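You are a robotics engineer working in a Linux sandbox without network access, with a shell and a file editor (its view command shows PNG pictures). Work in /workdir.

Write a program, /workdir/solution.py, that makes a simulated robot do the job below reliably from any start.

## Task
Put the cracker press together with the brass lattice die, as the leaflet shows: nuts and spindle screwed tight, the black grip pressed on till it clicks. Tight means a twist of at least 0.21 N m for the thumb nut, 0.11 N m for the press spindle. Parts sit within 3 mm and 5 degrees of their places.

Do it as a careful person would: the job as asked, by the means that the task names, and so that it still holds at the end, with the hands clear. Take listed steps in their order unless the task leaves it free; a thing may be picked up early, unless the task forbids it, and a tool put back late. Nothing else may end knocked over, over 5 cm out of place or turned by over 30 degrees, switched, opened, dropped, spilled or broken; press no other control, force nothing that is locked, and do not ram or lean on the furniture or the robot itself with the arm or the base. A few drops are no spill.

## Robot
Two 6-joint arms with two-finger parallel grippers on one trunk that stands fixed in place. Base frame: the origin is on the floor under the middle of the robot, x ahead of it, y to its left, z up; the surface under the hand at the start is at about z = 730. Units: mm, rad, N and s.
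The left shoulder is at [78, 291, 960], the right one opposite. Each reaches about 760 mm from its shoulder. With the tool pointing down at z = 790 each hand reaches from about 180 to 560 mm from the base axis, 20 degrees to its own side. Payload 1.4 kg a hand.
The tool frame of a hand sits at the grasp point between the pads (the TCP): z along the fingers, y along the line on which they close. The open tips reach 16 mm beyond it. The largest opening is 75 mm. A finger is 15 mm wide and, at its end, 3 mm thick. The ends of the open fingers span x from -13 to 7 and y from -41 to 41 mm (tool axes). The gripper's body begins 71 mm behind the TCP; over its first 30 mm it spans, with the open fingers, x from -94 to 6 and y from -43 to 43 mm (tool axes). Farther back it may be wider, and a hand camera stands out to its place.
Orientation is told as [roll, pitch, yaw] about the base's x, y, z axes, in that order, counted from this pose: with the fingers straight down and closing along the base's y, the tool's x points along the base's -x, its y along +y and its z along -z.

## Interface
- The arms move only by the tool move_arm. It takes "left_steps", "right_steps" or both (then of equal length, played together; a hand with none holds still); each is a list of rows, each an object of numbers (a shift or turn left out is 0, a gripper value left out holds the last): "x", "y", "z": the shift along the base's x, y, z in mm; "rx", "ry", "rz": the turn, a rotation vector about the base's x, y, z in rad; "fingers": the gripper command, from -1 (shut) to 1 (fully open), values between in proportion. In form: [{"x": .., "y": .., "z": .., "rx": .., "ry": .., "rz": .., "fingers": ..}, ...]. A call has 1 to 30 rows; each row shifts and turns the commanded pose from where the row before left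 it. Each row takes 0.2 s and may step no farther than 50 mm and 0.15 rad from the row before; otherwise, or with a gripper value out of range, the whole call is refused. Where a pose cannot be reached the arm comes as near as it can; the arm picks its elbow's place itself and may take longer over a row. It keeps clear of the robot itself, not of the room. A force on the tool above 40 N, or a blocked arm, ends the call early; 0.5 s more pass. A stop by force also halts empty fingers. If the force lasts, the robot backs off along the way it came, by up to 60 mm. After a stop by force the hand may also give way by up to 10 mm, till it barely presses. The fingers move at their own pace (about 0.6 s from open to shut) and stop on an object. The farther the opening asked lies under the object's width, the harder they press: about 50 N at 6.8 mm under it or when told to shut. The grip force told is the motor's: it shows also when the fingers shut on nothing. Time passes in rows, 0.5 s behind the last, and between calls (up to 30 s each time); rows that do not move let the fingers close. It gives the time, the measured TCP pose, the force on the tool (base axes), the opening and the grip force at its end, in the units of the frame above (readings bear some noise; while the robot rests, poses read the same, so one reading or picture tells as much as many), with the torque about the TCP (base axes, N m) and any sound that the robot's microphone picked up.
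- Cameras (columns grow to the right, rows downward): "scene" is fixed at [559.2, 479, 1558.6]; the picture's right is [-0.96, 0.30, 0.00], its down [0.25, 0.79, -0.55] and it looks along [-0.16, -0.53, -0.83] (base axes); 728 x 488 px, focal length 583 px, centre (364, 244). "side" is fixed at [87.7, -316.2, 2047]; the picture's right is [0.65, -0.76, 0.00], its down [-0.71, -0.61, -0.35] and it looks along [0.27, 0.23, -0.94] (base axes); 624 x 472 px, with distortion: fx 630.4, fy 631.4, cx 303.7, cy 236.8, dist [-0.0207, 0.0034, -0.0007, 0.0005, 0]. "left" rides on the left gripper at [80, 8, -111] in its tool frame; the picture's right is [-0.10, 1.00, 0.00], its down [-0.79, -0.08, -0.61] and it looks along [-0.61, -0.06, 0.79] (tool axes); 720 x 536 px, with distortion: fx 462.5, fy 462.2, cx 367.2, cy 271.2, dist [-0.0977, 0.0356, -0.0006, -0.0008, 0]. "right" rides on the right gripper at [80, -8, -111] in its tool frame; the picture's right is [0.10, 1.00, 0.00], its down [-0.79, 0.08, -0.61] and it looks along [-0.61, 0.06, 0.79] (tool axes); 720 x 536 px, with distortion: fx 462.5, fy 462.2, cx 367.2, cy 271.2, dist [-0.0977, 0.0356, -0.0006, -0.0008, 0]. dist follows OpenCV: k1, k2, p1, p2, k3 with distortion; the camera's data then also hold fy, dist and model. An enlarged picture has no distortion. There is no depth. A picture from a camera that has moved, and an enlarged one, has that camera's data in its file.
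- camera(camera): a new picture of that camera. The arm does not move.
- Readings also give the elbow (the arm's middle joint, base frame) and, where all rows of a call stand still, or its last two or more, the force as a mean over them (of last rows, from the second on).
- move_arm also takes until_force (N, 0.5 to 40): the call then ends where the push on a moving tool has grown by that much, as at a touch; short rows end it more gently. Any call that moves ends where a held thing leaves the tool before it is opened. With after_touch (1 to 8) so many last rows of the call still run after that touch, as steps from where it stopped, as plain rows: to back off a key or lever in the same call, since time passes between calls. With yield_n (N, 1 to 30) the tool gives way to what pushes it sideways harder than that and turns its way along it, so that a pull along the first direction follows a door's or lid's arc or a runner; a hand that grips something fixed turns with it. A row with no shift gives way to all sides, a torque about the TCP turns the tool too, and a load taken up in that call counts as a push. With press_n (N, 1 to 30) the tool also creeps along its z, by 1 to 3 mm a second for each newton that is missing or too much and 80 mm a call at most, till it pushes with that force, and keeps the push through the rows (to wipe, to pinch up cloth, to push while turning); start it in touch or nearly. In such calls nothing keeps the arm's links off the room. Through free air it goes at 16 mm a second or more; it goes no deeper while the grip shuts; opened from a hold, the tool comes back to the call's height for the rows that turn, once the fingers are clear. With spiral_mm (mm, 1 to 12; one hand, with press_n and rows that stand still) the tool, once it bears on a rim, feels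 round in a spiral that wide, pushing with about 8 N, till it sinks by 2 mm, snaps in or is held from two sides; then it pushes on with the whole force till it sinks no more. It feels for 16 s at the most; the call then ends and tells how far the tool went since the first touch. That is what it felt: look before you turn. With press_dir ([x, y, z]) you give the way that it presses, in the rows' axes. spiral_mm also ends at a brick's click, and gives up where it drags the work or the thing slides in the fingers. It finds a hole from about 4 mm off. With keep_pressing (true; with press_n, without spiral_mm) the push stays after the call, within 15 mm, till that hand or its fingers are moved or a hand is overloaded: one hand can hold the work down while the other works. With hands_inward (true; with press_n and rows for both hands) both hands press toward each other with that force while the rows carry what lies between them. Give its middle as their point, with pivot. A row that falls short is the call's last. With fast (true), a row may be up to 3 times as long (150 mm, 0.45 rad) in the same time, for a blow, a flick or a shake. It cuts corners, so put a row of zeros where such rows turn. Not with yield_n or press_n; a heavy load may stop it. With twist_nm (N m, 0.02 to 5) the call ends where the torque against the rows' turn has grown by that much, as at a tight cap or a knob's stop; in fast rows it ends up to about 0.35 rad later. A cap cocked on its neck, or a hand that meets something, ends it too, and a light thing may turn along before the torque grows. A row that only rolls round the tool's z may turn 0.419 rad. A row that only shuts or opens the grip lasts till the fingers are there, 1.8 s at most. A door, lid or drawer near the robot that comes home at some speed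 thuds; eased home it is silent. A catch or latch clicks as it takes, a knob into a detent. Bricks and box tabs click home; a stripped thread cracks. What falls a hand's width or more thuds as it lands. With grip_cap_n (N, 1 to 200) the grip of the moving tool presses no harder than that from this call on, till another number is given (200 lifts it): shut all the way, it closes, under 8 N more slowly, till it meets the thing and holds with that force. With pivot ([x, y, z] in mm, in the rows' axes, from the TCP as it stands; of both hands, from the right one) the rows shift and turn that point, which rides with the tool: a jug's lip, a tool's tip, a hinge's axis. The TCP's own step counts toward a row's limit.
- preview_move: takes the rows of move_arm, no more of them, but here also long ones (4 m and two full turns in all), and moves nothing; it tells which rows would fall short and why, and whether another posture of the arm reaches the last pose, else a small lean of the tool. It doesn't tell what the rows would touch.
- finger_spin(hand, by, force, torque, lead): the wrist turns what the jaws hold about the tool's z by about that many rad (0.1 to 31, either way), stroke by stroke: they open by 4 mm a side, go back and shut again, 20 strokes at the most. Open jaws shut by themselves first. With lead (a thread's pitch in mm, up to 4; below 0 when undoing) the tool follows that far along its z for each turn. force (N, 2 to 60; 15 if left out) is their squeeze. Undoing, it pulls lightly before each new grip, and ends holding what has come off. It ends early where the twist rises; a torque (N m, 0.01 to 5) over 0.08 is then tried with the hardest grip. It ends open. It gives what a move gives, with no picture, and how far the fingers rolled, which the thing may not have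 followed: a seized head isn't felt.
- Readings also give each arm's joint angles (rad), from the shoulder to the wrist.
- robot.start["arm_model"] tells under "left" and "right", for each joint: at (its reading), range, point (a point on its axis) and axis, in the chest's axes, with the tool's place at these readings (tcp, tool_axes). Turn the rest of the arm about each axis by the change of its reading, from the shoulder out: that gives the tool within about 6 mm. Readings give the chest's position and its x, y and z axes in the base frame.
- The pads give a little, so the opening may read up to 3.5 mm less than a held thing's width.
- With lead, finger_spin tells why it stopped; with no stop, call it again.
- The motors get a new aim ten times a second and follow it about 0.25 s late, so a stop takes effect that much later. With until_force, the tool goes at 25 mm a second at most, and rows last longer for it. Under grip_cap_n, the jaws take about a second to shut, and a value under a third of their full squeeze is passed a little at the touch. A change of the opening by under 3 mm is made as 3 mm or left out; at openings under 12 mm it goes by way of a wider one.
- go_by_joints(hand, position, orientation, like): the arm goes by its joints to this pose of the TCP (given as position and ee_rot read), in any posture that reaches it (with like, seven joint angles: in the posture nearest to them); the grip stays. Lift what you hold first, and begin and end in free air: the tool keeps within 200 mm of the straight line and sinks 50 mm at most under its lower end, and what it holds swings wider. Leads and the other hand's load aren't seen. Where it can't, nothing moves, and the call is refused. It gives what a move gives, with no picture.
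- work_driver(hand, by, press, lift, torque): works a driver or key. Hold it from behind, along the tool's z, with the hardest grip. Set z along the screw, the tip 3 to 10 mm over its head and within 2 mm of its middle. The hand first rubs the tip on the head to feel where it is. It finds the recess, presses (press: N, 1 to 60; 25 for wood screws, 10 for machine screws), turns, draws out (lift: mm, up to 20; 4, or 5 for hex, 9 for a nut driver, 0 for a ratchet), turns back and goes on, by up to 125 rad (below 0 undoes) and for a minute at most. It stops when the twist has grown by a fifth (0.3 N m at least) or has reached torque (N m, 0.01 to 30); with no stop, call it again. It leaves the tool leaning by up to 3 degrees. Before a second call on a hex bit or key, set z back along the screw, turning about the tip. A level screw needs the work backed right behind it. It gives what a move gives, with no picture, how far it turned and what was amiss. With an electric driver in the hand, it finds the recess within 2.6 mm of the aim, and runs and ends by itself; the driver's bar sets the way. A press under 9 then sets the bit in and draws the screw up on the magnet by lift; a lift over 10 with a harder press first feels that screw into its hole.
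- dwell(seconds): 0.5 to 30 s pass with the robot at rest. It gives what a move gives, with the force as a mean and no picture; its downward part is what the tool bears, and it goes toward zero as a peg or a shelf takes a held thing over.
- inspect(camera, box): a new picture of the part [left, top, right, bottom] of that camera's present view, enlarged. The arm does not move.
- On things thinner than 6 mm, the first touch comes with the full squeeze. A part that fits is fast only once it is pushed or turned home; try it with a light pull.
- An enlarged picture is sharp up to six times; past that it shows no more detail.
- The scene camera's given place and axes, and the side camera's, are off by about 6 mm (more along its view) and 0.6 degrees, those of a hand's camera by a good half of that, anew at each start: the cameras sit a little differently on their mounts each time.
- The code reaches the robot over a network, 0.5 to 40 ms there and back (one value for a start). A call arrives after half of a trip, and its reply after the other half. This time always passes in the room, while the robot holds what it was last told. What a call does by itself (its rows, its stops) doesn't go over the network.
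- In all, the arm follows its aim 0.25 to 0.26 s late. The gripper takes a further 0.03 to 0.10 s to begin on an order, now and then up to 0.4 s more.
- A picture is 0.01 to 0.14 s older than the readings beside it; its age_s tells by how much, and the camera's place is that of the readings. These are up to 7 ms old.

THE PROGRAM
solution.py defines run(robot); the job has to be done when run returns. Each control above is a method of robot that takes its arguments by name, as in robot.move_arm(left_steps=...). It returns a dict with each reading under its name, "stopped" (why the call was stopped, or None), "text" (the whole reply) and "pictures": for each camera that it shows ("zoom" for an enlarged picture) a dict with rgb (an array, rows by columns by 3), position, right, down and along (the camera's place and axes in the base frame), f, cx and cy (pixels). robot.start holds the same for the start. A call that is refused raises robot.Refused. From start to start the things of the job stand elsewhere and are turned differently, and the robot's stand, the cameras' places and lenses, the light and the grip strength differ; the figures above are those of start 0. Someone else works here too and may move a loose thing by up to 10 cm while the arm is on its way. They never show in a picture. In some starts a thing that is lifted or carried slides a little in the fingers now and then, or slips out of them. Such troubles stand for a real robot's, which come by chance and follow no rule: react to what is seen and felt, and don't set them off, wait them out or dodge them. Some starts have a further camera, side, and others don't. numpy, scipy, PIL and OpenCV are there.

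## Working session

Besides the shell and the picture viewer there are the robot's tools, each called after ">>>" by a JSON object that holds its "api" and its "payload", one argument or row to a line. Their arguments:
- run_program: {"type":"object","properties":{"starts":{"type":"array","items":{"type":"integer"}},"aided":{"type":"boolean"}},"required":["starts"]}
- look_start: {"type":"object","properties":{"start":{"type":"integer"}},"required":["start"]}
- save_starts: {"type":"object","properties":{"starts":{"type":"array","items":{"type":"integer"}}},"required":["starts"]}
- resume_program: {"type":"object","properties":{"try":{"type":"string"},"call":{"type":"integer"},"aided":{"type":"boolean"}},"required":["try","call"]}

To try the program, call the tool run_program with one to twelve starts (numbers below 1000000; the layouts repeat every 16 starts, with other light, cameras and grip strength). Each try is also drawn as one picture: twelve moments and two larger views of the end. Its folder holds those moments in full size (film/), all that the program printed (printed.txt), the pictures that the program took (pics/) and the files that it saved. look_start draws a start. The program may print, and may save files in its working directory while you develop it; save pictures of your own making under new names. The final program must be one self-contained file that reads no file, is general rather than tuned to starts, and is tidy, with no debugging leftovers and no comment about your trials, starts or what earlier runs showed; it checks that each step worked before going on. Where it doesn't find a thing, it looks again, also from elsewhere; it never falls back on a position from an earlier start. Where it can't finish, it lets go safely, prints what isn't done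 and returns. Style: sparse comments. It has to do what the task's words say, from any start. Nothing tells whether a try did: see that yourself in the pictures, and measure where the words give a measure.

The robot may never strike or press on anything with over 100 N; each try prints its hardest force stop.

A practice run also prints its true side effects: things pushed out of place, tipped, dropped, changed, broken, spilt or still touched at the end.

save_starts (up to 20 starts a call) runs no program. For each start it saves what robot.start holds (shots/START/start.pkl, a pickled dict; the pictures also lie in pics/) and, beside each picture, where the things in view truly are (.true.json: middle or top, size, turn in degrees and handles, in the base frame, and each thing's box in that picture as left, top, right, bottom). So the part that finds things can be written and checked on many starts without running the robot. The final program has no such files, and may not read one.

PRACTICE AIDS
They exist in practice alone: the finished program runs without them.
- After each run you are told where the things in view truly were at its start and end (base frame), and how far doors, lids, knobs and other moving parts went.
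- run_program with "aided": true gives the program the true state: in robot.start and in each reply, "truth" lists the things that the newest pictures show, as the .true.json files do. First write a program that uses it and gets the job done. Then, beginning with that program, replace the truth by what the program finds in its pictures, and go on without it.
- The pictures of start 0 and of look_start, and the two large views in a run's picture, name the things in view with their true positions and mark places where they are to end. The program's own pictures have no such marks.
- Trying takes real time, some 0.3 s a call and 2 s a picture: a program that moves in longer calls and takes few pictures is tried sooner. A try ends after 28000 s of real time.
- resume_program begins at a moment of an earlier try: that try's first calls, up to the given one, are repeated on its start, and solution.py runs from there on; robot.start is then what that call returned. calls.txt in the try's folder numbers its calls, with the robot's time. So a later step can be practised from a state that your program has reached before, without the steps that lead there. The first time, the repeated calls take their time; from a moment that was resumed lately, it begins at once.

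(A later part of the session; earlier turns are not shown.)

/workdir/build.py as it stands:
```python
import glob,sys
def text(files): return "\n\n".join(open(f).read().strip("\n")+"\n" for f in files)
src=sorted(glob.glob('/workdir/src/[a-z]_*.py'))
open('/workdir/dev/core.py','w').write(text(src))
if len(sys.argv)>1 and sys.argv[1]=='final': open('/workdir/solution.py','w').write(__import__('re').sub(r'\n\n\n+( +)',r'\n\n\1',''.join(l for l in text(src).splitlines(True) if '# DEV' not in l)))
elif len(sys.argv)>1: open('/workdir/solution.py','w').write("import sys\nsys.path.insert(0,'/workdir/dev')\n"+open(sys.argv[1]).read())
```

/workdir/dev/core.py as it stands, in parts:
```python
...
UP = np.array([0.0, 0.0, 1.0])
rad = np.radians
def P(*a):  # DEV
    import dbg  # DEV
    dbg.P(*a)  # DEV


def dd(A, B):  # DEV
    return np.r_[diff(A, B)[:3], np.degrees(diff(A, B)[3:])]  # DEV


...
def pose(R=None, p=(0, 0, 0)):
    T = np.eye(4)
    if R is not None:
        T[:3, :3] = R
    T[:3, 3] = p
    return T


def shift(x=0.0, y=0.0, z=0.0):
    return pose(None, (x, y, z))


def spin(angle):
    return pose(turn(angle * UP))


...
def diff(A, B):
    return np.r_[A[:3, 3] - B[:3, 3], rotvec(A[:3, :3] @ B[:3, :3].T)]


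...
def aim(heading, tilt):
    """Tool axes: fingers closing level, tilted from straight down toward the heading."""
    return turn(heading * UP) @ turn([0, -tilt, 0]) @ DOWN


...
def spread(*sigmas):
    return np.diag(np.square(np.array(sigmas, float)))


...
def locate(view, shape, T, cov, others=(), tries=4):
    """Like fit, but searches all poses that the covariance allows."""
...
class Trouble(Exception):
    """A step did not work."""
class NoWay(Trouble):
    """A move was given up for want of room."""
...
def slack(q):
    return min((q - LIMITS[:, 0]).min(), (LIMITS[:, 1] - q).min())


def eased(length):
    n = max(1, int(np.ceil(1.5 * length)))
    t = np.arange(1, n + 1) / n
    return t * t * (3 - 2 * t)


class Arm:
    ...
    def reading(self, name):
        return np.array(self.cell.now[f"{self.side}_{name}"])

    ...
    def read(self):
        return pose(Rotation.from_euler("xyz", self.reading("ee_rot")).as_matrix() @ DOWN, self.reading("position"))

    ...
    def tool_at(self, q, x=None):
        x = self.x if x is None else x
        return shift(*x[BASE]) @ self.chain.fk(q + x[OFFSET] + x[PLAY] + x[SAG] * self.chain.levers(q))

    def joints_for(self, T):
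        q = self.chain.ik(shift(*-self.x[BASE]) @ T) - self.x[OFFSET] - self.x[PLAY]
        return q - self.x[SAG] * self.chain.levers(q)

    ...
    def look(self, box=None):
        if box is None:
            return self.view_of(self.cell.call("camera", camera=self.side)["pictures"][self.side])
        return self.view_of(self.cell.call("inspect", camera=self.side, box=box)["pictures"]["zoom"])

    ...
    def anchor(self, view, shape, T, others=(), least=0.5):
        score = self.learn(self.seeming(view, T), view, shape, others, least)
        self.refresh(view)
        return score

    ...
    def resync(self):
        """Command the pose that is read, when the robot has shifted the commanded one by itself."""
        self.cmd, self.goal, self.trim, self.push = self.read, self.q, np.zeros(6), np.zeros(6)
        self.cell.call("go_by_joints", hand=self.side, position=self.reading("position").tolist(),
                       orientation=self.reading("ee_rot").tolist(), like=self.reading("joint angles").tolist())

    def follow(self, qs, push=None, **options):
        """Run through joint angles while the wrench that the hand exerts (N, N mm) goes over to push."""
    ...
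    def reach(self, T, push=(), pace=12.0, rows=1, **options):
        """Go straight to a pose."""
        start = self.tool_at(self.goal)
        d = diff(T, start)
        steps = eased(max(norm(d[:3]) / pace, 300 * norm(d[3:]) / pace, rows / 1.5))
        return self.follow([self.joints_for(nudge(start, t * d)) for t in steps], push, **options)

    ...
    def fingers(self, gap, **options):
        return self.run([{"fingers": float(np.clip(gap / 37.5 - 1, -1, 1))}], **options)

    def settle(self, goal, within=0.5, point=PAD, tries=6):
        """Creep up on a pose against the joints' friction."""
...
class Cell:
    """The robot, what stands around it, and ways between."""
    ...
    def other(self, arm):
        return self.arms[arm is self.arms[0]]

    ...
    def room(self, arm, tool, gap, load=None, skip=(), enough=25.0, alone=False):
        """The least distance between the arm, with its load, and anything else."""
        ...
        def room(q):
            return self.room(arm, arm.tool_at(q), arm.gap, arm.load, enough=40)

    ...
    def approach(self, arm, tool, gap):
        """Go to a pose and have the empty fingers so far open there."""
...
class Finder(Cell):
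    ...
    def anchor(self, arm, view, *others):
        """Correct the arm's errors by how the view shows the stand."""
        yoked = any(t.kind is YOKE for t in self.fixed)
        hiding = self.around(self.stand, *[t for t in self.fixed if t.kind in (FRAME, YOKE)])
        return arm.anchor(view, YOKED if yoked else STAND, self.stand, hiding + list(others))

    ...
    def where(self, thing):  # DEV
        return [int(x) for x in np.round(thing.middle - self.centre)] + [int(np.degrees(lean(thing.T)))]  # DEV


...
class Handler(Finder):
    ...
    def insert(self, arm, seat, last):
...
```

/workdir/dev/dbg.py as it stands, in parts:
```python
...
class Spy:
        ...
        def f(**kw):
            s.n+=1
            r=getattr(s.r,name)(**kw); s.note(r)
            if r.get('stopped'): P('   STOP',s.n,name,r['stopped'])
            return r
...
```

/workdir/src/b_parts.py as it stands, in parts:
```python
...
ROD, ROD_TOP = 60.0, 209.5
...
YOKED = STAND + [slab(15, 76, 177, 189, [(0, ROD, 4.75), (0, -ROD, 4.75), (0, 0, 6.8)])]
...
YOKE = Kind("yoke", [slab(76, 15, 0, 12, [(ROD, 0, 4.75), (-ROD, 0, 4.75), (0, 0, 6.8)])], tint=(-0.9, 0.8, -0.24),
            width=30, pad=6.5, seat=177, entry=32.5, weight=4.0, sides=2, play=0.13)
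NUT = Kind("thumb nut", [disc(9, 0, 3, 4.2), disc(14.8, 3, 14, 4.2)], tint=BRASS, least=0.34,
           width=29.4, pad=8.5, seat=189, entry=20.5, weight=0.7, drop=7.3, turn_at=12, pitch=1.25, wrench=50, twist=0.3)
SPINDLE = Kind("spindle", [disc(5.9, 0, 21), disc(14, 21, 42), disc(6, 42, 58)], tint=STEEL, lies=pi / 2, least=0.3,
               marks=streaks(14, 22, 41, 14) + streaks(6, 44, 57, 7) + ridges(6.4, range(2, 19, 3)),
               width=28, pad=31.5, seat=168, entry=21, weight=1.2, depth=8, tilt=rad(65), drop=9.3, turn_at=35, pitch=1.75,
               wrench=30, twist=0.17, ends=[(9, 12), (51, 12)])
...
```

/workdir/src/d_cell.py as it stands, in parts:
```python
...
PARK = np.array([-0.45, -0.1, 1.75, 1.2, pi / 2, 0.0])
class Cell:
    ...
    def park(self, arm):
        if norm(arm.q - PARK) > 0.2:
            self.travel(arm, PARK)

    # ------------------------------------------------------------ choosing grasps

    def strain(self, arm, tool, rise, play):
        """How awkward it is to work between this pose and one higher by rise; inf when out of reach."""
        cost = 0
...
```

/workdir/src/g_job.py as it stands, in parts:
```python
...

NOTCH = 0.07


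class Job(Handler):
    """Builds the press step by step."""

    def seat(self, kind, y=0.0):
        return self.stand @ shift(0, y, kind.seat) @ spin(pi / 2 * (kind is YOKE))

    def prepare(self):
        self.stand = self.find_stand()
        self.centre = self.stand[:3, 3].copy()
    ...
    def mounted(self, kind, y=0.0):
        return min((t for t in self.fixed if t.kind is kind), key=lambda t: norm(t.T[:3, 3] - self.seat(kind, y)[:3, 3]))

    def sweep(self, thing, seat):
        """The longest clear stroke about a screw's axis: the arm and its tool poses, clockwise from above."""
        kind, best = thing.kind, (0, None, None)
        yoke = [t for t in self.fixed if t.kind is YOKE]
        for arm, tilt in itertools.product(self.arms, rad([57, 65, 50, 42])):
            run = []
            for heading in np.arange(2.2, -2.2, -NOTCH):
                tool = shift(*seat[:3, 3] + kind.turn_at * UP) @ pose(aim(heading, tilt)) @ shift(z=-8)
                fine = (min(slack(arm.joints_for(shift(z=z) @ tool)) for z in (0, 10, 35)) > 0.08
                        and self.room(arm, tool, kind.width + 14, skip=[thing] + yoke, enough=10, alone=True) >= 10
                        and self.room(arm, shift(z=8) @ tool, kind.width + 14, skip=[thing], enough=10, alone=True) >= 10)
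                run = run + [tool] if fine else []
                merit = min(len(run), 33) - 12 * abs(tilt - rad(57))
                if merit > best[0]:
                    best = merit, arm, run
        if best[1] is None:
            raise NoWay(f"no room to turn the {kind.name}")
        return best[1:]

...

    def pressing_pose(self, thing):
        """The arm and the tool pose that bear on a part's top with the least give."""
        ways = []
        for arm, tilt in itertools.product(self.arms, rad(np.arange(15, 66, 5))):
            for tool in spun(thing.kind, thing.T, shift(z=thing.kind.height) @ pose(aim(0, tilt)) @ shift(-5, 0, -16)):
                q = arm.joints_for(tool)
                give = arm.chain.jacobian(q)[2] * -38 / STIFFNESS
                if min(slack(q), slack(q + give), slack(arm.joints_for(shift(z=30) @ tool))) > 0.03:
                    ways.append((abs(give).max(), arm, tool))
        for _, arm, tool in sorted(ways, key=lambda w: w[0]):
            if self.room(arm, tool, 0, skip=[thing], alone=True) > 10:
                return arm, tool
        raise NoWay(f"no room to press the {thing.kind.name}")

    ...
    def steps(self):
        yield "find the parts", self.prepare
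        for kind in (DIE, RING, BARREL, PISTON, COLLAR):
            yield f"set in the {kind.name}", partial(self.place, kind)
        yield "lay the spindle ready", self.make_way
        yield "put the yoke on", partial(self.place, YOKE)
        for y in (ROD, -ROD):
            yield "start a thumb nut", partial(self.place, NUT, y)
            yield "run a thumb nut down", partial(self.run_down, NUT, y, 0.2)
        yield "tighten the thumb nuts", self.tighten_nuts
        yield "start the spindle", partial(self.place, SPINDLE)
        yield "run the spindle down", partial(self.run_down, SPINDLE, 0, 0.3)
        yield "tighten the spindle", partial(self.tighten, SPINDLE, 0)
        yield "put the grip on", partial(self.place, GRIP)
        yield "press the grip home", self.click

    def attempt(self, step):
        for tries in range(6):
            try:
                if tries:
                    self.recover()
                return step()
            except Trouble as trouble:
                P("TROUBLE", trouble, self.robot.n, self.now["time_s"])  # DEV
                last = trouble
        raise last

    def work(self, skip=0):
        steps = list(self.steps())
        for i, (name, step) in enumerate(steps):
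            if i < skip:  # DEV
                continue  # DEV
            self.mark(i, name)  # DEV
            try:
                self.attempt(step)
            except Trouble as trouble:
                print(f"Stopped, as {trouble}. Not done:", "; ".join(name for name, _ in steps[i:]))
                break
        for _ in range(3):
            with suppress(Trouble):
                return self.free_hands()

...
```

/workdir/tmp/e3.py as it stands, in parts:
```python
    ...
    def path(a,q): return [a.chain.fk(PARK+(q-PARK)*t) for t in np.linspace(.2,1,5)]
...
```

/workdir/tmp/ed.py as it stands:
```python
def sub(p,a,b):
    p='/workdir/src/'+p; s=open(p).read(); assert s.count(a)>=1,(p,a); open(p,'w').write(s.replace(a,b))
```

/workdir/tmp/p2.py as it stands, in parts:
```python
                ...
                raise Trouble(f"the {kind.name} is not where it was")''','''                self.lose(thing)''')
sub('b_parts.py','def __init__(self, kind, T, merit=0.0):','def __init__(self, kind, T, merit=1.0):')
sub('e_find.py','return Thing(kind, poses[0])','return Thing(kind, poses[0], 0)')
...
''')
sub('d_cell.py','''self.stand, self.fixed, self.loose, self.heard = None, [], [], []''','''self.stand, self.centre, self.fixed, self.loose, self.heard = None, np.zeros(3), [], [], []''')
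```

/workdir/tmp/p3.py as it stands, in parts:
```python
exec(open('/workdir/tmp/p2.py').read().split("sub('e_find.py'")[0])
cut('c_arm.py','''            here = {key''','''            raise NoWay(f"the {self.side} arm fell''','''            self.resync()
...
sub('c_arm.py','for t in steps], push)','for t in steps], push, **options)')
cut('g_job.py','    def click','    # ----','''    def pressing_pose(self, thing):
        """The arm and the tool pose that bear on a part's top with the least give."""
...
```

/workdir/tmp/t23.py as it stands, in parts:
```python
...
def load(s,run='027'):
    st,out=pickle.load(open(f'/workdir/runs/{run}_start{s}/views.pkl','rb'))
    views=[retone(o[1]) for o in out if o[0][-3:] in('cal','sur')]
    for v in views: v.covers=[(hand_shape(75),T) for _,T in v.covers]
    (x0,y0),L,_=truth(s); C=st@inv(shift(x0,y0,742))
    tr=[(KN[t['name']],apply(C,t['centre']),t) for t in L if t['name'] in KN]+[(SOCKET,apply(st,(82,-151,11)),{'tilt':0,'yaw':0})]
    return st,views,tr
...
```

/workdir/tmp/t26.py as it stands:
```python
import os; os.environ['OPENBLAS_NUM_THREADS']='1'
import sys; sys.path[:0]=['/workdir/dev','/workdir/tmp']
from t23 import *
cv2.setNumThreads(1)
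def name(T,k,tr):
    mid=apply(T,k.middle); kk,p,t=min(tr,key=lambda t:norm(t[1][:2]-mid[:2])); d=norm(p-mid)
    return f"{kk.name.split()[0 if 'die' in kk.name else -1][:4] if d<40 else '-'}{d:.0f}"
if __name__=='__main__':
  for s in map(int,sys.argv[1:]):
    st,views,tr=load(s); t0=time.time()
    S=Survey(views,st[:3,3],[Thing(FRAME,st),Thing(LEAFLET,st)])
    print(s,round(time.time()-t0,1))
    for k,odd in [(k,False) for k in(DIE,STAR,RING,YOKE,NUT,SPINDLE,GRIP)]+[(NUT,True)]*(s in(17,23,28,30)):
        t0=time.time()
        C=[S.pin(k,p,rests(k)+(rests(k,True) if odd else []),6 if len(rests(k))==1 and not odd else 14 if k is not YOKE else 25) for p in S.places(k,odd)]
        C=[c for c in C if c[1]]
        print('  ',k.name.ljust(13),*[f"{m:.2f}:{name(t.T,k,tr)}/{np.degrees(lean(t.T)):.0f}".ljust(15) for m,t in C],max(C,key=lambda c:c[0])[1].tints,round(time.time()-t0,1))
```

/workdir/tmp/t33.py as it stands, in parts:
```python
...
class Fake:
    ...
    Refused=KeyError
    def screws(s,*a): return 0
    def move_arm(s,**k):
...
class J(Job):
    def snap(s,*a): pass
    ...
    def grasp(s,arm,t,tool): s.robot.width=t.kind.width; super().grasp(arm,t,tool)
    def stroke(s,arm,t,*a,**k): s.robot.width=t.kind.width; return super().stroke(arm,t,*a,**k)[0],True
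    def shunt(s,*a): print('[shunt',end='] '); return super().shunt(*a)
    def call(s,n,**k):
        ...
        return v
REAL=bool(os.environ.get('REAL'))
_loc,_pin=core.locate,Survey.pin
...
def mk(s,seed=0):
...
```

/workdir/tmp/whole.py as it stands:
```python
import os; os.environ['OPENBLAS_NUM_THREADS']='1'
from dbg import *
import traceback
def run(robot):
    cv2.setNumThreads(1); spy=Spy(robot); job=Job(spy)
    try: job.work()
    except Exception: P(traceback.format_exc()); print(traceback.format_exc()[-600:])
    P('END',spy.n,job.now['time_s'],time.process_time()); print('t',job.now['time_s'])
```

```bash
cd /workdir; cp -r src src_bak4; cat tmp/ed.py; cat > tmp/p4.py <<'E'
import sys; sys.path.insert(0,'/workdir/tmp')
from ed import *
def cut(f,a,b,new):
    s=open('/workdir/src/'+f).read(); i=s.index(a); j=s.index(b,i); open('/workdir/src/'+f,'w').write(s[:i]+new+s[j:])
cut('g_job.py','NOTCH = 0.07','class Job','''
class Wrench:
    """One hand turning a screw on the stand, stroke by stroke."""

    def __init__(self, job, kind, y):
        self.job, self.kind, self.seat, self.thing = job, kind, job.seat(kind, y), job.mounted(kind, y)
        self.arm, self.start, self.span = self.sweep()
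        P("sweep", self.arm.side, self.span, np.degrees(acos(-self.start[2, 2])))  # DEV
        job.approach(self.arm, self.at(0, 25), kind.width + 14)
        self.gauge()

    @property
    def height(self):
        return self.thing.T[2, 3] - self.seat[2, 3]

    def sink(self, by):
        self.thing.T = shift(z=max(self.height - by, 0)) @ self.seat

    def at(self, angle, lift=0.0):
        return self.seat @ shift(z=self.height + lift) @ spin(-angle) @ inv(self.seat) @ self.start

    def sweep(self):
        """The longest clear stroke about the axis: the arm, its first tool pose and the angle."""
        def clear(arm, tool, skip):
            return self.job.room(arm, tool, self.kind.width + 14, skip=[self.thing, *skip], enough=10, alone=True) >= 10

        best, step = (0, None), 0.07
        for arm, tilt in itertools.product(self.job.arms, rad([57, 65, 50, 42])):
            run = []
            for heading in np.arange(2.2, -2.2, -step):
                tool = shift(*self.seat[:3, 3] + self.kind.turn_at * UP) @ pose(aim(heading, tilt)) @ shift(z=-8)
                fine = (min(slack(arm.joints_for(shift(z=z) @ tool)) for z in (0, 10, 35)) > 0.08
                        and clear(arm, tool, [self.job.mounted(YOKE)]) and clear(arm, shift(z=7) @ tool, []))
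                run = run + [tool] if fine else []
                merit = min(len(run) - 4, 29) - 12 * abs(tilt - rad(57))
                if merit > best[0]:
                    best = merit, (arm, run[0], step * (len(run) - 1))
        if best[1] is None:
            raise NoWay(f"no room to turn the {self.kind.name}")
        return best[1]

    def gauge(self):
        """See how far the screw stands above its seat."""
        view = self.arm.look()
        s = self.job.anchor(self.arm, view)
        if s < 0.35:
            raise Trouble("the stand is not where it was")
        doubt = spread(0.5, 0.5, 1.5, 0.003, 0.003, 0.003)
        T, score, _ = locate(view, self.kind.shape, self.thing.T, doubt, [(YOKED, self.job.stand)])
        self.job.snap("gauge", view, [(YOKED, self.job.stand), (self.kind.shape, T)])  # DEV
        P("  gauge", self.kind.name, round(s, 2), round(score, 2), dd(T, self.seat)[:3], "count", round(self.height, 2), self.job.robot.screws(0))  # DEV
        if score > 0.3:
            self.sink(0.5 * (self.thing.T - T)[2, 3])

    def check(self, angle, within):
        if norm(diff(self.arm.tool, self.at(angle))[:3]) > within:
            raise Trouble(f"the hand is pushed off the {self.kind.name}")

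    def stroke(self, angle, squeeze, pace=0.14, **options):
        """Grip, turn and come back open. Gives the angle turned, and whether a rising twist ended it."""
        arm, angle, held = self.arm, min(angle, self.span), False
        arm.reach(self.at(0), pace=6, rows=3)
        arm.settle(self.at(0), 1.5, tries=3)
        self.check(0, 6)
        arm.fingers(0, grip_cap_n=squeeze)
        gap = arm.gap  # DEV
        try:
            if abs(arm.gap + 1 - self.kind.width) > 5:
                raise Trouble(f"the fingers missed the {self.kind.name}")
            arm.follow([arm.joints_for(self.at(t * angle)) for t in eased(angle / pace)], -0.5 * UP, **options)
        except Stopped as stop:
            angle, held = max(diff(self.at(0), arm.tool)[5], 0), "torque" in str(stop)
        finally:
            P("    stroke", round(angle, 2), held, gap, arm.gap, arm.reading("gripper_force"), arm.reading("torque")[2], dd(arm.tool, self.at(angle))[:3], self.job.robot.screws(0)[1:] if options else "")  # DEV
            arm.fingers(self.kind.width + 14)
        self.check(angle, 12)
        way = [self.at(angle, 3), self.at(angle, 6)] + [self.at((1 - t) * angle, 6) for t in eased(angle / 0.14)]
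        arm.follow([arm.joints_for(T) for T in way], ())
        self.sink(angle / (2 * pi) * self.kind.pitch)
        return angle, held

    def leave(self):
        self.arm.reach(self.at(0, 28))

    def run_down(self):
        """Turn lightly until the screw is seen close above its seat."""
        turns = 2 + 1.5 * self.height / self.kind.pitch
        for i in range(1, int(2 * pi * turns / self.span) + 2):
            left = 2 * pi * (self.height - 0.6) / self.kind.pitch
            if left < 0.3:
                return self.leave()
            self.stroke(left, 14)
            if i % 3 == 0:
                self.gauge()
        raise Trouble(f"the {self.kind.name} does not run down")

    def tighten(self):
        """Turn until the screw holds against the twist, also after two strokes on which the hard grip slips."""
        kind, turned, stalls = self.kind, 0, 0
        while turned < 30:
            angle, held = self.stroke(1.35, kind.wrench, 0.07, twist_nm=kind.twist)
            stalls = stalls + 1 if held and (angle < 0.7 or not stalls) else int(held)
            if stalls == 3:
                break
            turned += angle + (self.stroke(2, kind.wrench)[0] if held else 0)
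            self.gauge()
        self.gauge()
        self.leave()
        self.arm.resync()
        P("tightened", kind.name, round(turned, 1), stalls, round(self.height, 2), self.job.heard)  # DEV
        if self.height > 2 or any("crack" in sound for sound in self.job.heard):
            raise Trouble(f"the {kind.name} does not get tight")


''')
cut('g_job.py','    def sweep(self, thing, seat):','    def pressing_pose','''    def run_down(self, kind, y=0.0):
        Wrench(self, kind, y).run_down()

    def tighten(self, kind, y=0.0):
        Wrench(self, kind, y).tighten()

''')
cut('g_job.py','            yield "run a thumb nut down"','        yield "put the grip on"','''            yield "run a thumb nut down", partial(self.run_down, NUT, y)
        for y in (ROD, -ROD, ROD, -ROD):
            yield "tighten a thumb nut", partial(self.tighten, NUT, y)
        yield "start the spindle", partial(self.place, SPINDLE)
        yield "run the spindle down", partial(self.run_down, SPINDLE)
        yield "tighten the spindle", partial(self.tighten, SPINDLE)
''')
cut('g_job.py','            except Trouble as trouble:\n                P("TROUBLE"','                P("TROUBLE"','            except (Trouble, ValueError, LookupError, ArithmeticError, cv2.error) as trouble:\n                P(__import__("traceback").format_exc()) if not isinstance(trouble, Trouble) else 0  # DEV\n')
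cut('g_job.py','        raise last','\n','        raise Trouble(last)')
cut('g_job.py','"; ".join(name for name','\n','"; ".join(dict.fromkeys(name for name, _ in steps[i:])))')
cut('b_parts.py','turn_at=12, pitch=1.25','\n','turn_at=14, pitch=1.25, wrench=200, twist=0.35)')
cut('b_parts.py','turn_at=35',',','turn_at=37')
E
python3 tmp/p4.py; python3 build.py; cd tmp; python3 - <<'E'
s=open('t33.py').read()
s=s.replace("""    def stroke(s,arm,t,*a,**k): s.robot.width=t.kind.width; return super().stroke(arm,t,*a,**k)[0],True\n""","")
s=s.replace("REAL=bool(","""_st=Wrench.stroke
def stroke(w,*a,**k):
    w.job.robot.width=w.kind.width; r=_st(w,*a,**k); return (.1,True) if k else r
Wrench.stroke=stroke
_sw=Wrench.sweep
def sweep(w):
    r=_sw(w)
    if r[2]<1.9 or abs(acos(-r[1][2,2])-rad(57))>.01: print('[sweep',w.kind.name[-3:],r[0].side,round(r[2],1),round(np.degrees(acos(-r[1][2,2]))),end='] ')
    return r
Wrench.sweep=sweep
def gbj(s,hand,**k):
    a=s.job.arms[hand=='right']; a.sent=a.read; return {'stopped':None}
Fake.go_by_joints=gbj
REAL=bool(""")
open('t33.py','w').write(s)
E
(python3 t33.py 32 33 34 35 36 37 > o1.txt 2>&1 &  python3 t33.py 38 39 40 41 44 46 > o2.txt 2>&1; wait); cat o1.txt o2.txt | cut -c1-600
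```

```text
def sub(p,a,b):
    p='/workdir/src/'+p; s=open(p).read(); assert s.count(a)>=1,(p,a); open(p,'w').write(s.replace(a,b))
32 [shunt] [ shunt 10.91093098799182 51 [0, -200, 14, 90]] [watch [-30.  80.] 240] Traceback (most recent call last):
  File "/workdir/tmp/t33.py", line 79, in <module>
    try: step()
         ~~~~^^
  File "/workdir/dev/core.py", line 1850, in tighten
    Wrench(self, kind, y).tighten()
    ~~~~~~~~~~~~~~~~~~~~~~~~~~~~~^^
  File "/workdir/dev/core.py", line 1776, in tighten
    angle, held = self.stroke(1.35, kind.wrench, 0.07, twist_nm=kind.twist)
                  ~~~~~~~~~~~^^^^^^^^^^^^^^^^^^^^^^^^^^^^^^^^^^^^^^^^^^^^^^
  File "/workdir/tmp/t33.py", line 39, in stroke
    w.job.robot.width=w.kind.width; r=_st(w,*a,**k); return (.1,True) if k else r
                                      ~~~^^^^^^^^^^
  File "/workdir/dev/core.py", line 1749, in stroke
    P("    stroke", round(angle, 2), held, gap, arm.gap, arm.reading("gripper_force"), arm.reading("torque")[2], dd(arm.tool, self.at(angle))[:3], self.job.robot.screws(0)[1:] if options else "")  # DEV
                                                                                                                                                   ~~~~~~~~~~~~~~~~~~~~~~~~^^^^
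TypeError: 'int' object is not subscriptable
38 [watch [-15.  80.] 240] Traceback (most recent call last):
  File "/workdir/tmp/t33.py", line 79, in <module>
    try: step()
         ~~~~^^
  File "/workdir/dev/core.py", line 1850, in tighten
    Wrench(self, kind, y).tighten()
    ~~~~~~~~~~~~~~~~~~~~~~~~~~~~~^^
  File "/workdir/dev/core.py", line 1776, in tighten
    angle, held = self.stroke(1.35, kind.wrench, 0.07, twist_nm=kind.twist)
                  ~~~~~~~~~~~^^^^^^^^^^^^^^^^^^^^^^^^^^^^^^^^^^^^^^^^^^^^^^
  File "/workdir/tmp/t33.py", line 39, in stroke
    w.job.robot.width=w.kind.width; r=_st(w,*a,**k); return (.1,True) if k else r
                                      ~~~^^^^^^^^^^
  File "/workdir/dev/core.py", line 1749, in stroke
    P("    stroke", round(angle, 2), held, gap, arm.gap, arm.reading("gripper_force"), arm.reading("torque")[2], dd(arm.tool, self.at(angle))[:3], self.job.robot.screws(0)[1:] if options else "")  # DEV
                                                                                                                                                   ~~~~~~~~~~~~~~~~~~~~~~~~^^^^
TypeError: 'int' object is not subscriptable
```

```bash
cd /workdir/tmp; sed -i 's/def screws(s,\*a): return 0/def screws(s,*a): return []/' t33.py; (python3 t33.py 32 33 34 35 36 37 > o1.txt 2>&1 &  python3 t33.py 38 39 40 41 44 46 > o2.txt 2>&1; wait); cat o1.txt o2.txt | cut -c1-500 | tail -30
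```

```text
32 [shunt] [ shunt 10.91093098799182 51 [0, -200, 14, 90]] [watch [-30.  80.] 240] 2 cpu 31 sim 1352
33 [watch [30. 80.] 240] 2 cpu 26 sim 1293
34 [watch [-15.  70.] 270] 2 cpu 28 sim 1313
35 [watch [30. 70.] 240] 2 cpu 29 sim 1287
36 [watch [-30.  70.] 270] 2 cpu 32 sim 1324
37 [watch [-30.  70.] 270] 2 cpu 27 sim 1314
38 [watch [-15.  80.] 240] 2 cpu 26 sim 1305
39 [watch [-15.  70.] 270] [sweep nut left 2.1 65] [sweep nut left 2.1 65] [sweep nut left 2.1 65] 2 cpu 24 sim 1325
40 [bad set in the lattice die 1] [watch [-15.  70.] 240] FAIL start a thumb nut no clear way for the left arm 6 cpu 10 sim 163
41 [watch [-30.  80.] 240] 2 cpu 20 sim 1320
44 [watch [-15.  80.] 240] [sweep nut right 2.0 50] [sweep nut right 1.8 57] [sweep nut right 2.0 50] 2 cpu 20 sim 1298
46 [watch [15. 80.] 240] 2 cpu 27 sim 1314
```

```bash
cd /workdir/tmp; cat > t35.py <<'E'
from t33 import *
np.set_printoptions(precision=2,suppress=True,linewidth=200)
j=mk(int(sys.argv[1])); tr=Cell.travel
def travel(s,arm,goal):
    try: return tr(s,arm,goal)
    except NoWay:
        print('\nNOWAY',arm.side,'from',arm.goal,arm.tool[:3,3],np.degrees(acos(-arm.tool[2,2])),'room',s.room(arm,arm.tool,arm.gap,arm.load,enough=40),'to',goal,arm.tool_at(goal)[:3,3],np.degrees(acos(-arm.tool_at(goal)[2,2])),s.room(arm,arm.tool_at(goal),arm.gap,arm.load,enough=40),arm.load and arm.load.kind.name,'other',s.other(arm).q)
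        import traceback; print([f.name for f in traceback.extract_stack()][-6:]); raise
Cell.travel=travel
fo=Arm.follow
def follow(a,qs,*r,**k):
    b=j.robot.bad; fo(a,qs,*r,**k)
    if j.robot.bad>b:
        import traceback; print('BAD',a.side,[f.name for f in traceback.extract_stack()][-6:],min(map(slack,qs)),min(qs,key=slack))
Arm.follow=follow
for name,step in list(j.steps())[1:]:
    try: step()
    except Trouble as e: print('FAIL',name,e); break
print([(t.kind.name,j.where(t)) for t in j.loose],j.centre)
E
python3 t35.py 40 | cut -c1-500
```

```text
BAD right ['face', 'face', 'travel', 'travel', 'glide', 'follow'] -0.027584234018497522 [0.49 0.2  1.42 1.51 1.57 0.47]
[watch [-15.  70.] 240] 
NOWAY left from [ 0.98  0.08  2.35 -0.39  2.23  0.23] [373.41  -4.05 947.41] 69.99405667279851 room 21.620567880703895 to [-0.45 -0.1   1.75  1.2   1.57  0.  ] [ 307.46  416.38 1021.25] 18.450061012817194 40.0 None other [ 0.45  0.72  0.97  1.11  0.93 -1.01]
['fetch', 'examine', 'tour', 'tour', 'park', 'travel']
FAIL start a thumb nut no clear way for the left arm
[('star die', [-134, 240, 17, 0]), ('grip', [-22, -265, 15, 0]), ('socket', [79, -150, 11, 0]), ('thumb nut', [93, -183, 7, 0]), ('thumb nut', [45, -133, 7, 0]), ('spindle', [50, -237, 14, 90])] [479.07 -32.38 742.  ]
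```

```bash
cd /workdir; python3 - <<'E'
import sys; sys.path.insert(0,'tmp')
from ed import *
sub('d_cell.py','''        if norm(arm.q - PARK) > 0.2:
            self.travel(arm, PARK)
''','''        if norm(arm.q - PARK) > 0.2:
            try:
                self.travel(arm, PARK)
            except NoWay:
                self.travel(self.other(arm), PARK)
                self.travel(arm, PARK)
''')
E
python3 build.py tmp/whole.py; cd tmp; python3 t33.py 40
```

```text
40 [bad set in the lattice die 1] [watch [-15.  70.] 240] 2 cpu 22 sim 1322
```

>>> {"api": "run_program", "payload": {
  "starts": [39,44,32,36,40,33],
  "aided": true
}}

```text
start 39: the program ran to its end; ended at 2063 s after 1142 calls; force stops 0; side effects: none; picture: runs/038_start39/film.png
truly, at the start (base frame, mm): lattice die middle [495.0, 165.0, 759.0], turned -90.0 degrees; sealing ring middle [366.0, -212.0, 746.0], turned -155.0 degrees; press barrel middle [615.0, 75.0, 782.0], turned -90.0 degrees; piston middle [515.0, 75.0, 767.0], turned -90.0 degrees; barrel collar middle [601.0, 200.0, 749.0], turned 28.0 degrees; press yoke middle [362.0, -68.0, 748.0], turned 79.0 degrees; thumb nut middle [451.0, -342.0, 749.0], turned -108.0 degrees; thumb nut middle [383.0, -390.0, 743.0], turned -172.0 degrees; press spindle middle [523.0, -264.0, 756.0], turned -131.0 degrees; hand grip middle [519.0, -342.0, 757.0], turned -63.0 degrees; press stand middle [535.0, -75.0, 847.0], turned -90.0 degrees; star die middle [400.0, 165.0, 759.0], turned -90.0 degrees
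truly, at the end (base frame, mm): lattice die middle [533.0, -76.0, 823.0], turned -133.0 degrees; sealing ring middle [533.0, -76.0, 826.0], turned -178.0 degrees; press barrel middle [533.0, -75.0, 870.0], turned -76.0 degrees; piston middle [533.0, -75.0, 865.0], turned -106.0 degrees; barrel collar middle [531.0, -75.0, 911.0], turned 20.0 degrees; press yoke middle [534.0, -75.0, 925.0], turned 89.0 degrees; thumb nut middle [535.0, -15.0, 938.0], turned 159.0 degrees; thumb nut middle [533.0, -135.0, 938.0], turned -74.0 degrees; press spindle middle [534.0, -75.0, 938.0], turned -168.0 degrees; hand grip middle [534.0, -75.0, 968.0], turned -30.0 degrees; star die middle [400.0, 165.0, 759.0], turned -90.0 degrees; orange t-shirt middle [610.0, -528.0, 752.0], its own corners (two of the hem, then the upper outer ends) [[633.0, -579.0, 733.0], [604.0, -524.0, 732.0], [672.0, -496.0, 731.0], [495.0, -572.0, 731.0]], the middle of its top edge [575.0, -483.0, 732.0], 22% lying open
t 2062.5

start 44: the program ran to its end; ended at 401 s after 276 calls; force stops 0; side effects: none; picture: runs/038_start44/film.png
truly, at the start (base frame, mm): lattice die middle [522.0, 152.0, 759.0], turned 136.0 degrees; sealing ring middle [382.0, 36.0, 746.0], turned 99.0 degrees; press barrel middle [501.0, 45.0, 782.0], turned 106.0 degrees; piston middle [641.0, -156.0, 767.0], turned 103.0 degrees; barrel collar middle [659.0, 163.0, 749.0], turned -146.0 degrees; press yoke middle [405.0, -135.0, 748.0], turned -90.0 degrees; thumb nut middle [367.0, -403.0, 749.0], turned 101.0 degrees; thumb nut middle [525.0, -446.0, 737.0], turned -176.0 degrees; press spindle middle [385.0, -258.0, 756.0], turned 82.0 degrees; hand grip middle [524.0, -264.0, 757.0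], turned 119.0 degrees; star die middle [400.0, 115.0, 759.0], turned -90.0 degrees; orange t-shirt middle [610.0, -578.0, 752.0], its own corners (two of the hem, then the upper outer ends) [[633.0, -629.0, 733.0], [604.0, -574.0, 732.0], [672.0, -546.0, 731.0], [495.0, -622.0, 731.0]], the middle of its top edge [575.0, -533.0, 732.0], 22% lying open
truly, at the end (base frame, mm): lattice die middle [534.0, -125.0, 823.0], turned 144.0 degrees; sealing ring middle [534.0, -125.0, 826.0], turned 54.0 degrees; press barrel middle [533.0, -125.0, 870.0], turned 70.0 degrees; piston middle [534.0, -125.0, 865.0], turned 73.0 degrees; barrel collar middle [534.0, -123.0, 911.0], turned -155.0 degrees; press yoke middle [535.0, -124.0, 925.0], turned 89.0 degrees; thumb nut middle [367.0, -403.0, 749.0], turned 101.0 degrees; thumb nut middle [525.0, -446.0, 737.0], turned -176.0 degrees; press spindle middle [382.0, -257.0, 756.0], turned 170.0 degrees; hand grip middle [524.0, -264.0, 757.0], turned 119.0 degrees; press stand middle [535.0, -125.0, 847.0], turned -90.0 degrees; plywood work board middle [620.0, -125.0, 747.0], turned -90.0 degrees; star die middle [400.0, 115.0, 759.0], turned -90.0 degrees; leaflet middle [784.0, -125.0, 875.0], turned -90.0 degrees
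Stopped, as the right arm fell short. Not done: put the yoke on; start a thumb nut; run a thumb nut down; tighten a thumb nut; start the spindle; run the spindle down; tighten the spindle; put the grip on; press the grip home
t 401.1

start 32: the program ran to its end; ended at 1618 s after 930 calls; force stops 0; side effects: none; picture: runs/038_start32/film.png
truly, at the start (base frame, mm): lattice die middle [470.0, 151.0, 759.0], turned -80.0 degrees; sealing ring middle [377.0, 47.0, 746.0], turned -108.0 degrees; press barrel middle [562.0, 120.0, 782.0], turned 165.0 degrees; piston middle [482.0, 56.0, 767.0], turned -55.0 degrees; barrel collar middle [560.0, 209.0, 749.0], turned 80.0 degrees; press yoke middle [355.0, -85.0, 748.0], turned -90.0 degrees; thumb nut middle [582.0, -108.0, 749.0], turned 52.0 degrees; thumb nut middle [326.0, -324.0, 749.0], turned 76.0 degrees; press spindle middle [598.0, -206.0, 756.0], turned -47.0 degrees; hand grip middle [404.0, -342.0, 757.0], turned -16.0 degrees; press stand middle [485.0, -75.0, 847.0], turned -90.0 degrees; plywood work board middle [570.0, -75.0, 747.0], turned -90.0 degrees; star die middle [350.0, 165.0, 759.0], turned -90.0 degrees
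truly, at the end (base frame, mm): lattice die middle [491.0, -71.0, 823.0], turned -123.0 degrees; sealing ring middle [491.0, -71.0, 826.0], turned -169.0 degrees; press barrel middle [491.0, -71.0, 870.0], turned 129.0 degrees; barrel collar middle [490.0, -72.0, 912.0], turned 35.0 degrees; press yoke middle [491.0, -70.0, 925.0], turned -97.0 degrees; thumb nut middle [484.0, -130.0, 939.0], turned -46.0 degrees; thumb nut middle [499.0, -10.0, 937.0], turned -49.0 degrees; press spindle middle [485.0, -272.0, 756.0], turned -1.0 degrees; hand grip middle [404.0, -342.0, 757.0], turned -16.0 degrees; star die middle [350.0, 165.0, 759.0], turned -90.0 degrees; orange t-shirt middle [560.0, -528.0, 752.0], its own corners (two of the hem, then the upper outer ends) [[583.0, -579.0, 733.0], [554.0, -524.0, 732.0], [622.0, -496.0, 731.0], [445.0, -572.0, 731.0]], the middle of its top edge [525.0, -483.0, 732.0], 22% lying open
Stopped, as the hand is pushed off the thumb nut. Not done: tighten a thumb nut; start the spindle; run the spindle down; tighten the spindle; put the grip on; press the grip home
t 1617.5

start 36: the program ran to its end; ended at 1650 s after 907 calls; force stops 0; side effects: none; picture: runs/038_start36/film.png
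truly, at the start (base frame, mm): lattice die middle [593.0, -35.0, 759.0], turned -179.0 degrees; sealing ring middle [343.0, 81.0, 746.0], turned -170.0 degrees; press barrel middle [546.0, 54.0, 782.0], turned 1.0 degrees; piston middle [458.0, 210.0, 767.0], turned 120.0 degrees; barrel collar middle [552.0, 215.0, 749.0], turned 25.0 degrees; press yoke middle [339.0, -38.0, 748.0], turned 55.0 degrees; thumb nut middle [411.0, -264.0, 749.0], turned -77.0 degrees; thumb nut middle [422.0, -212.0, 749.0], turned -90.0 degrees; press spindle middle [571.0, -148.0, 756.0], turned -118.0 degrees; hand grip middle [541.0, -340.0, 757.0], turned 97.0 degrees; press stand middle [485.0, -75.0, 847.0], turned -90.0 degrees; star die middle [350.0, 165.0, 759.0], turned -90.0 degrees; plywood work board middle [570.0, -75.0, 747.0], turned -90.0 degrees
truly, at the end (base frame, mm): lattice die middle [484.0, -75.0, 823.0], turned 106.0 degrees; sealing ring middle [484.0, -75.0, 826.0], turned 131.0 degrees; press barrel middle [483.0, -75.0, 870.0], turned 24.0 degrees; piston middle [483.0, -74.0, 865.0], turned 84.0 degrees; barrel collar middle [483.0, -74.0, 911.0], turned -13.0 degrees; press yoke middle [484.0, -75.0, 925.0], turned 89.0 degrees; thumb nut middle [485.0, -15.0, 938.0], turned -179.0 degrees; thumb nut middle [484.0, -135.0, 938.0], turned -53.0 degrees; press spindle middle [484.0, -75.0, 948.0], turned -163.0 degrees; hand grip middle [541.0, -340.0, 757.0], turned 97.0 degrees; star die middle [350.0, 165.0, 759.0], turned -90.0 degrees; orange t-shirt middle [560.0, -528.0, 752.0], its own corners (two of the hem, then the upper outer ends) [[583.0, -579.0, 733.0], [554.0, -524.0, 732.0], [622.0, -496.0, 731.0], [445.0, -572.0, 731.0]],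 the middle of its top edge [525.0, -483.0, 732.0], 22% lying open
Stopped, as the hand is pushed off the spindle. Not done: run the spindle down; tighten the spindle; put the grip on; press the grip home
t 1650.3

start 40: the program ran to its end; ended at 688 s after 428 calls; force stops 0; side effects: press yoke is still touched; picture: runs/038_start40/film.png
truly, at the start (base frame, mm): lattice die middle [355.0, -20.0, 759.0], turned -107.0 degrees; sealing ring middle [338.0, 108.0, 746.0], turned 75.0 degrees; press barrel middle [463.0, 265.0, 782.0], turned -131.0 degrees; piston middle [469.0, 150.0, 767.0], turned -180.0 degrees; barrel collar middle [587.0, 231.0, 749.0], turned -160.0 degrees; press yoke middle [573.0, -28.0, 748.0], turned 87.0 degrees; thumb nut middle [531.0, -158.0, 749.0], turned -38.0 degrees; thumb nut middle [579.0, -208.0, 749.0], turned -176.0 degrees; press spindle middle [537.0, -262.0, 756.0], turned -59.0 degrees; hand grip middle [464.0, -290.0, 757.0], turned -45.0 degrees; star die middle [350.0, 215.0, 759.0], turned -90.0 degrees; orange t-shirt middle [560.0, -478.0, 752.0], its own corners (two of the hem, then the upper outer ends) [[583.0, -529.0, 733.0], [554.0, -474.0, 732.0], [622.0, -446.0, 731.0], [445.0, -522.0, 731.0]], the middle of its top edge [525.0, -433.0, 732.0], 22% lying open; folded teal t-shirt middle [443.0, -777.0, 761.0], turned -89.0 degrees; folded teal t-shirt middle [454.0, -784.0, 740.0], turned -91.0 degrees
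truly, at the end (base frame, mm): lattice die middle [484.0, -25.0, 823.0], turned -146.0 degrees; sealing ring middle [484.0, -26.0, 826.0], turned 15.0 degrees; press barrel middle [483.0, -25.0, 870.0], turned 176.0 degrees; piston middle [483.0, -26.0, 865.0], turned 162.0 degrees; barrel collar middle [484.0, -24.0, 911.0], turned 163.0 degrees; press yoke middle [557.0, -141.0, 844.0], turned 9.0 degrees; thumb nut middle [531.0, -158.0, 749.0], turned -38.0 degrees; thumb nut middle [579.0, -208.0, 749.0], turned -176.0 degrees; press spindle middle [535.0, -263.0, 756.0], turned -148.0 degrees; hand grip middle [464.0, -290.0, 757.0], turned -45.0 degrees; press stand middle [485.0, -25.0, 847.0], turned -90.0 degrees; plywood work board middle [570.0, -25.0, 747.0], turned -90.0 degrees; leaflet middle [734.0, -25.0, 875.0], turned -90.0 degrees; star die middle [350.0, 215.0, 759.0], turned -90.0 degrees; orange t-shirt middle [560.0, -478.0, 752.0], its own corners (two of the hem, then the upper outer ends) [[583.0, -529.0, 733.0], [554.0, -474.0, 732.0], [622.0, -446.0, 731.0], [445.0, -522.0, 731.0]], the middle of its top edge [525.0, -433.0, 732.0], 22% lying open
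Stopped, as the right arm fell short. Not done: put the yoke on; start a thumb nut; run a thumb nut down; tighten a thumb nut; start the spindle; run the spindle down; tighten the spindle; put the grip on; press the grip home
t 687.9

start 33: the program ran to its end; ended at 1904 s after 1079 calls; force stops 0; side effects: none; picture: runs/038_start33/film.png
truly, at the start (base frame, mm): lattice die middle [441.0, 287.0, 759.0], turned -16.0 degrees; sealing ring middle [312.0, 172.0, 746.0], turned -26.0 degrees; press barrel middle [565.0, 175.0, 782.0], turned -90.0 degrees; piston middle [465.0, 175.0, 767.0], turned -90.0 degrees; barrel collar middle [585.0, 260.0, 749.0], turned -157.0 degrees; press yoke middle [368.0, 43.0, 748.0], turned 82.0 degrees; thumb nut middle [336.0, -88.0, 749.0], turned -148.0 degrees; thumb nut middle [325.0, -292.0, 740.0], turned 25.0 degrees; press spindle middle [404.0, -225.0, 756.0], turned 158.0 degrees; hand grip middle [523.0, -277.0, 757.0], turned 40.0 degrees; press stand middle [485.0, 25.0, 847.0], turned -90.0 degrees; star die middle [350.0, 265.0, 759.0], turned -90.0 degrees; plywood work board middle [570.0, 25.0, 747.0], turned -90.0 degrees
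truly, at the end (base frame, mm): lattice die middle [484.0, 26.0, 823.0], turned -6.0 degrees; sealing ring middle [484.0, 26.0, 826.0], turned -3.0 degrees; press barrel middle [484.0, 26.0, 870.0], turned -135.0 degrees; piston middle [484.0, 27.0, 865.0], turned -105.0 degrees; barrel collar middle [483.0, 26.0, 911.0], turned 165.0 degrees; press yoke middle [484.0, 26.0, 925.0], turned 89.0 degrees; thumb nut middle [485.0, 85.0, 938.0], turned 96.0 degrees; thumb nut middle [484.0, -35.0, 938.0], turned 173.0 degrees; press spindle middle [484.0, 26.0, 938.0], turned -161.0 degrees; hand grip middle [484.0, 26.0, 968.0], turned 74.0 degrees; star die middle [350.0, 265.0, 759.0], turned -90.0 degrees; orange t-shirt middle [560.0, -428.0, 752.0], its own corners (two of the hem, then the upper outer ends) [[583.0, -479.0, 733.0], [554.0, -424.0, 732.0], [622.0, -396.0, 731.0], [445.0, -472.0, 731.0]], the middle of its top edge [525.0, -383.0, 732.0], 22% lying open; folded teal t-shirt middle [443.0, -727.0, 761.0], turned -89.0 degrees; folded teal t-shirt middle [454.0, -734.0, 740.0], turned -91.0 degrees
t 1903.5
```

```bash
cd /workdir; for s in 44 40; do echo == $s; sed -n '/===== 7 /,$p' runs/038_start$s/log.txt | cut -c1-330 | head -22; done
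```

```text
== 44
===== 7 put the yoke on
CHECKPOINT 07 194 t 270.7
examine yoke 0.98 [-130, -10, 6, 0] gone []
plan yoke right 9.9 [30. 30.]
  seen yoke 0.05 [ 6.37  1.32  0.12  0.09 -0.19 -2.15]
TROUBLE the yoke is not where it was 200 286.1
survey [('ar die', 0.67, -135, 240, 17, 0), ('grip', 0.84, -10, -139, 15, 0), ('socket', 0.7, 81, -150, 11, 0), ('mb nut', 0.66, -166, -279, 7, 0), ('mb nut', 0.59, -8, -321, -5, 0), ('pindle', 0.46, -152, -134, 14, 90), ('yoke', 0.89, -85, 61, 6, 0)]
examine yoke 0.96 [-85, 60, 6, 0] gone []
plan yoke right 16.9 [15. 15.]
  seen yoke 0.84 [-1.22  1.11  1.23  0.2  -0.08  0.8 ]
  at [-0.38 -0.14  0.46 -0.23  0.1   0.28]
  seen yoke 0.74 [ 0.82 -1.86 -0.32  0.5   0.04 -0.36]
  at [-0.33 -0.55  0.5   0.06  0.39 -0.05]
  gap yoke 29.8 56.2
  load yoke 0.75 0.75 0 [-0.13  0.55  0.85  0.13  0.12 -0.07] 29.8
  load yoke 0.79 0.79 0.9 [ 1.05 -0.81 -0.88 -0.12  0.61 -0.04] 29.8
  load yoke 0.75 0.75 0.94 [-0.22 -0.16 -0.03  0.08 -0.38 -0.08] 29.8
    err [ 1.88  0.61 26.8  -0.09 -4.21  0.16] [ 1.4  0.2 -1.4]
  load yoke 0.77 0.77 0.93 [-0.04  0.26  0.65 -0.12 -0.11  0.02] 29.8
    err [ 1.68  0.7  14.05  0.09 -1.87 -0.14] [-7.  -2.  -1.5]
  load yoke 0.77 0.77 0.8 [-0.07  0.02  0.05 -0.01  0.02  0.11] 29.8
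    err [ 1.1   2.35  1.24  0.17 -0.88 -0.34] [-6.1 -1.4 -4.4]
== 40
===== 7 put the yoke on
CHECKPOINT 07 337 t 544.5
examine yoke 0.9 [88, -3, 6, 0] gone []
plan yoke right 10.3 [30. 30.]
  seen yoke 0.79 [ 3.29  3.19 -0.32  0.18 -0.02  0.46]
  at [ 1.3   0.58  3.19  0.31 -0.22 -0.15]
  seen yoke 0.84 [ 1.98 -1.52 -0.86  0.35  0.1  -0.4 ]
  at [-0.12  0.59  0.98  0.23  0.03 -0.09]
  gap yoke 29.9 56.7
  load yoke 0.82 0.82 0 [-1.65  0.03  0.02  0.08 -0.09 -0.08] 29.9
  load yoke 0.87 0.87 0.84 [ 0.25 -0.16  0.2  -0.15  0.11  0.13] 29.9
  load yoke 0.83 0.83 0.79 [ 0.07  0.17 -0.07 -0.03  0.04 -0.14] 29.9
    err [27.9   7.6  38.84  0.78 -1.51 -1.92] [-4.4 -2.  -5. ]
  load yoke 0.88 0.88 0.76 [ 0.22  0.12 -0.21 -0.22  0.5  -0.04] 29.9
    err [23.1  16.12 31.92 -0.53 -0.76 -1.77] [-0.8 -1.8 -1.9]
  load yoke 0.86 0.86 0.8 [-0.13  0.17 -0.06  0.09 -0.01  0.04] 29.9
  load yoke 0.87 0.87 0.79 [-0.19 -0.06 -0.33 -0.06  0.02  0.06] 29.9
    err [28.29 10.26 39.23  0.23 -1.88 -1.47] [-1.7 -0.7 -3.6]
  load yoke 0.87 0.87 0.78 [ 0.04  0.01  0.15 -0.05  0.74 -0.  ] 29.9
    err [24.34 20.39 31.7  -0.79 -1.33 -1.09] [ 0.6 -0.5 -3.1]
  load yoke 0.88 0.88 0.77 [-0.25  0.31 -0.14 -0.22 -0.06  0.06] 29.9
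  load yoke 0.84 0.84 0.79 [ 0.12 -0.18  0.07  0.14  0.04 -0.02] 29.9
```

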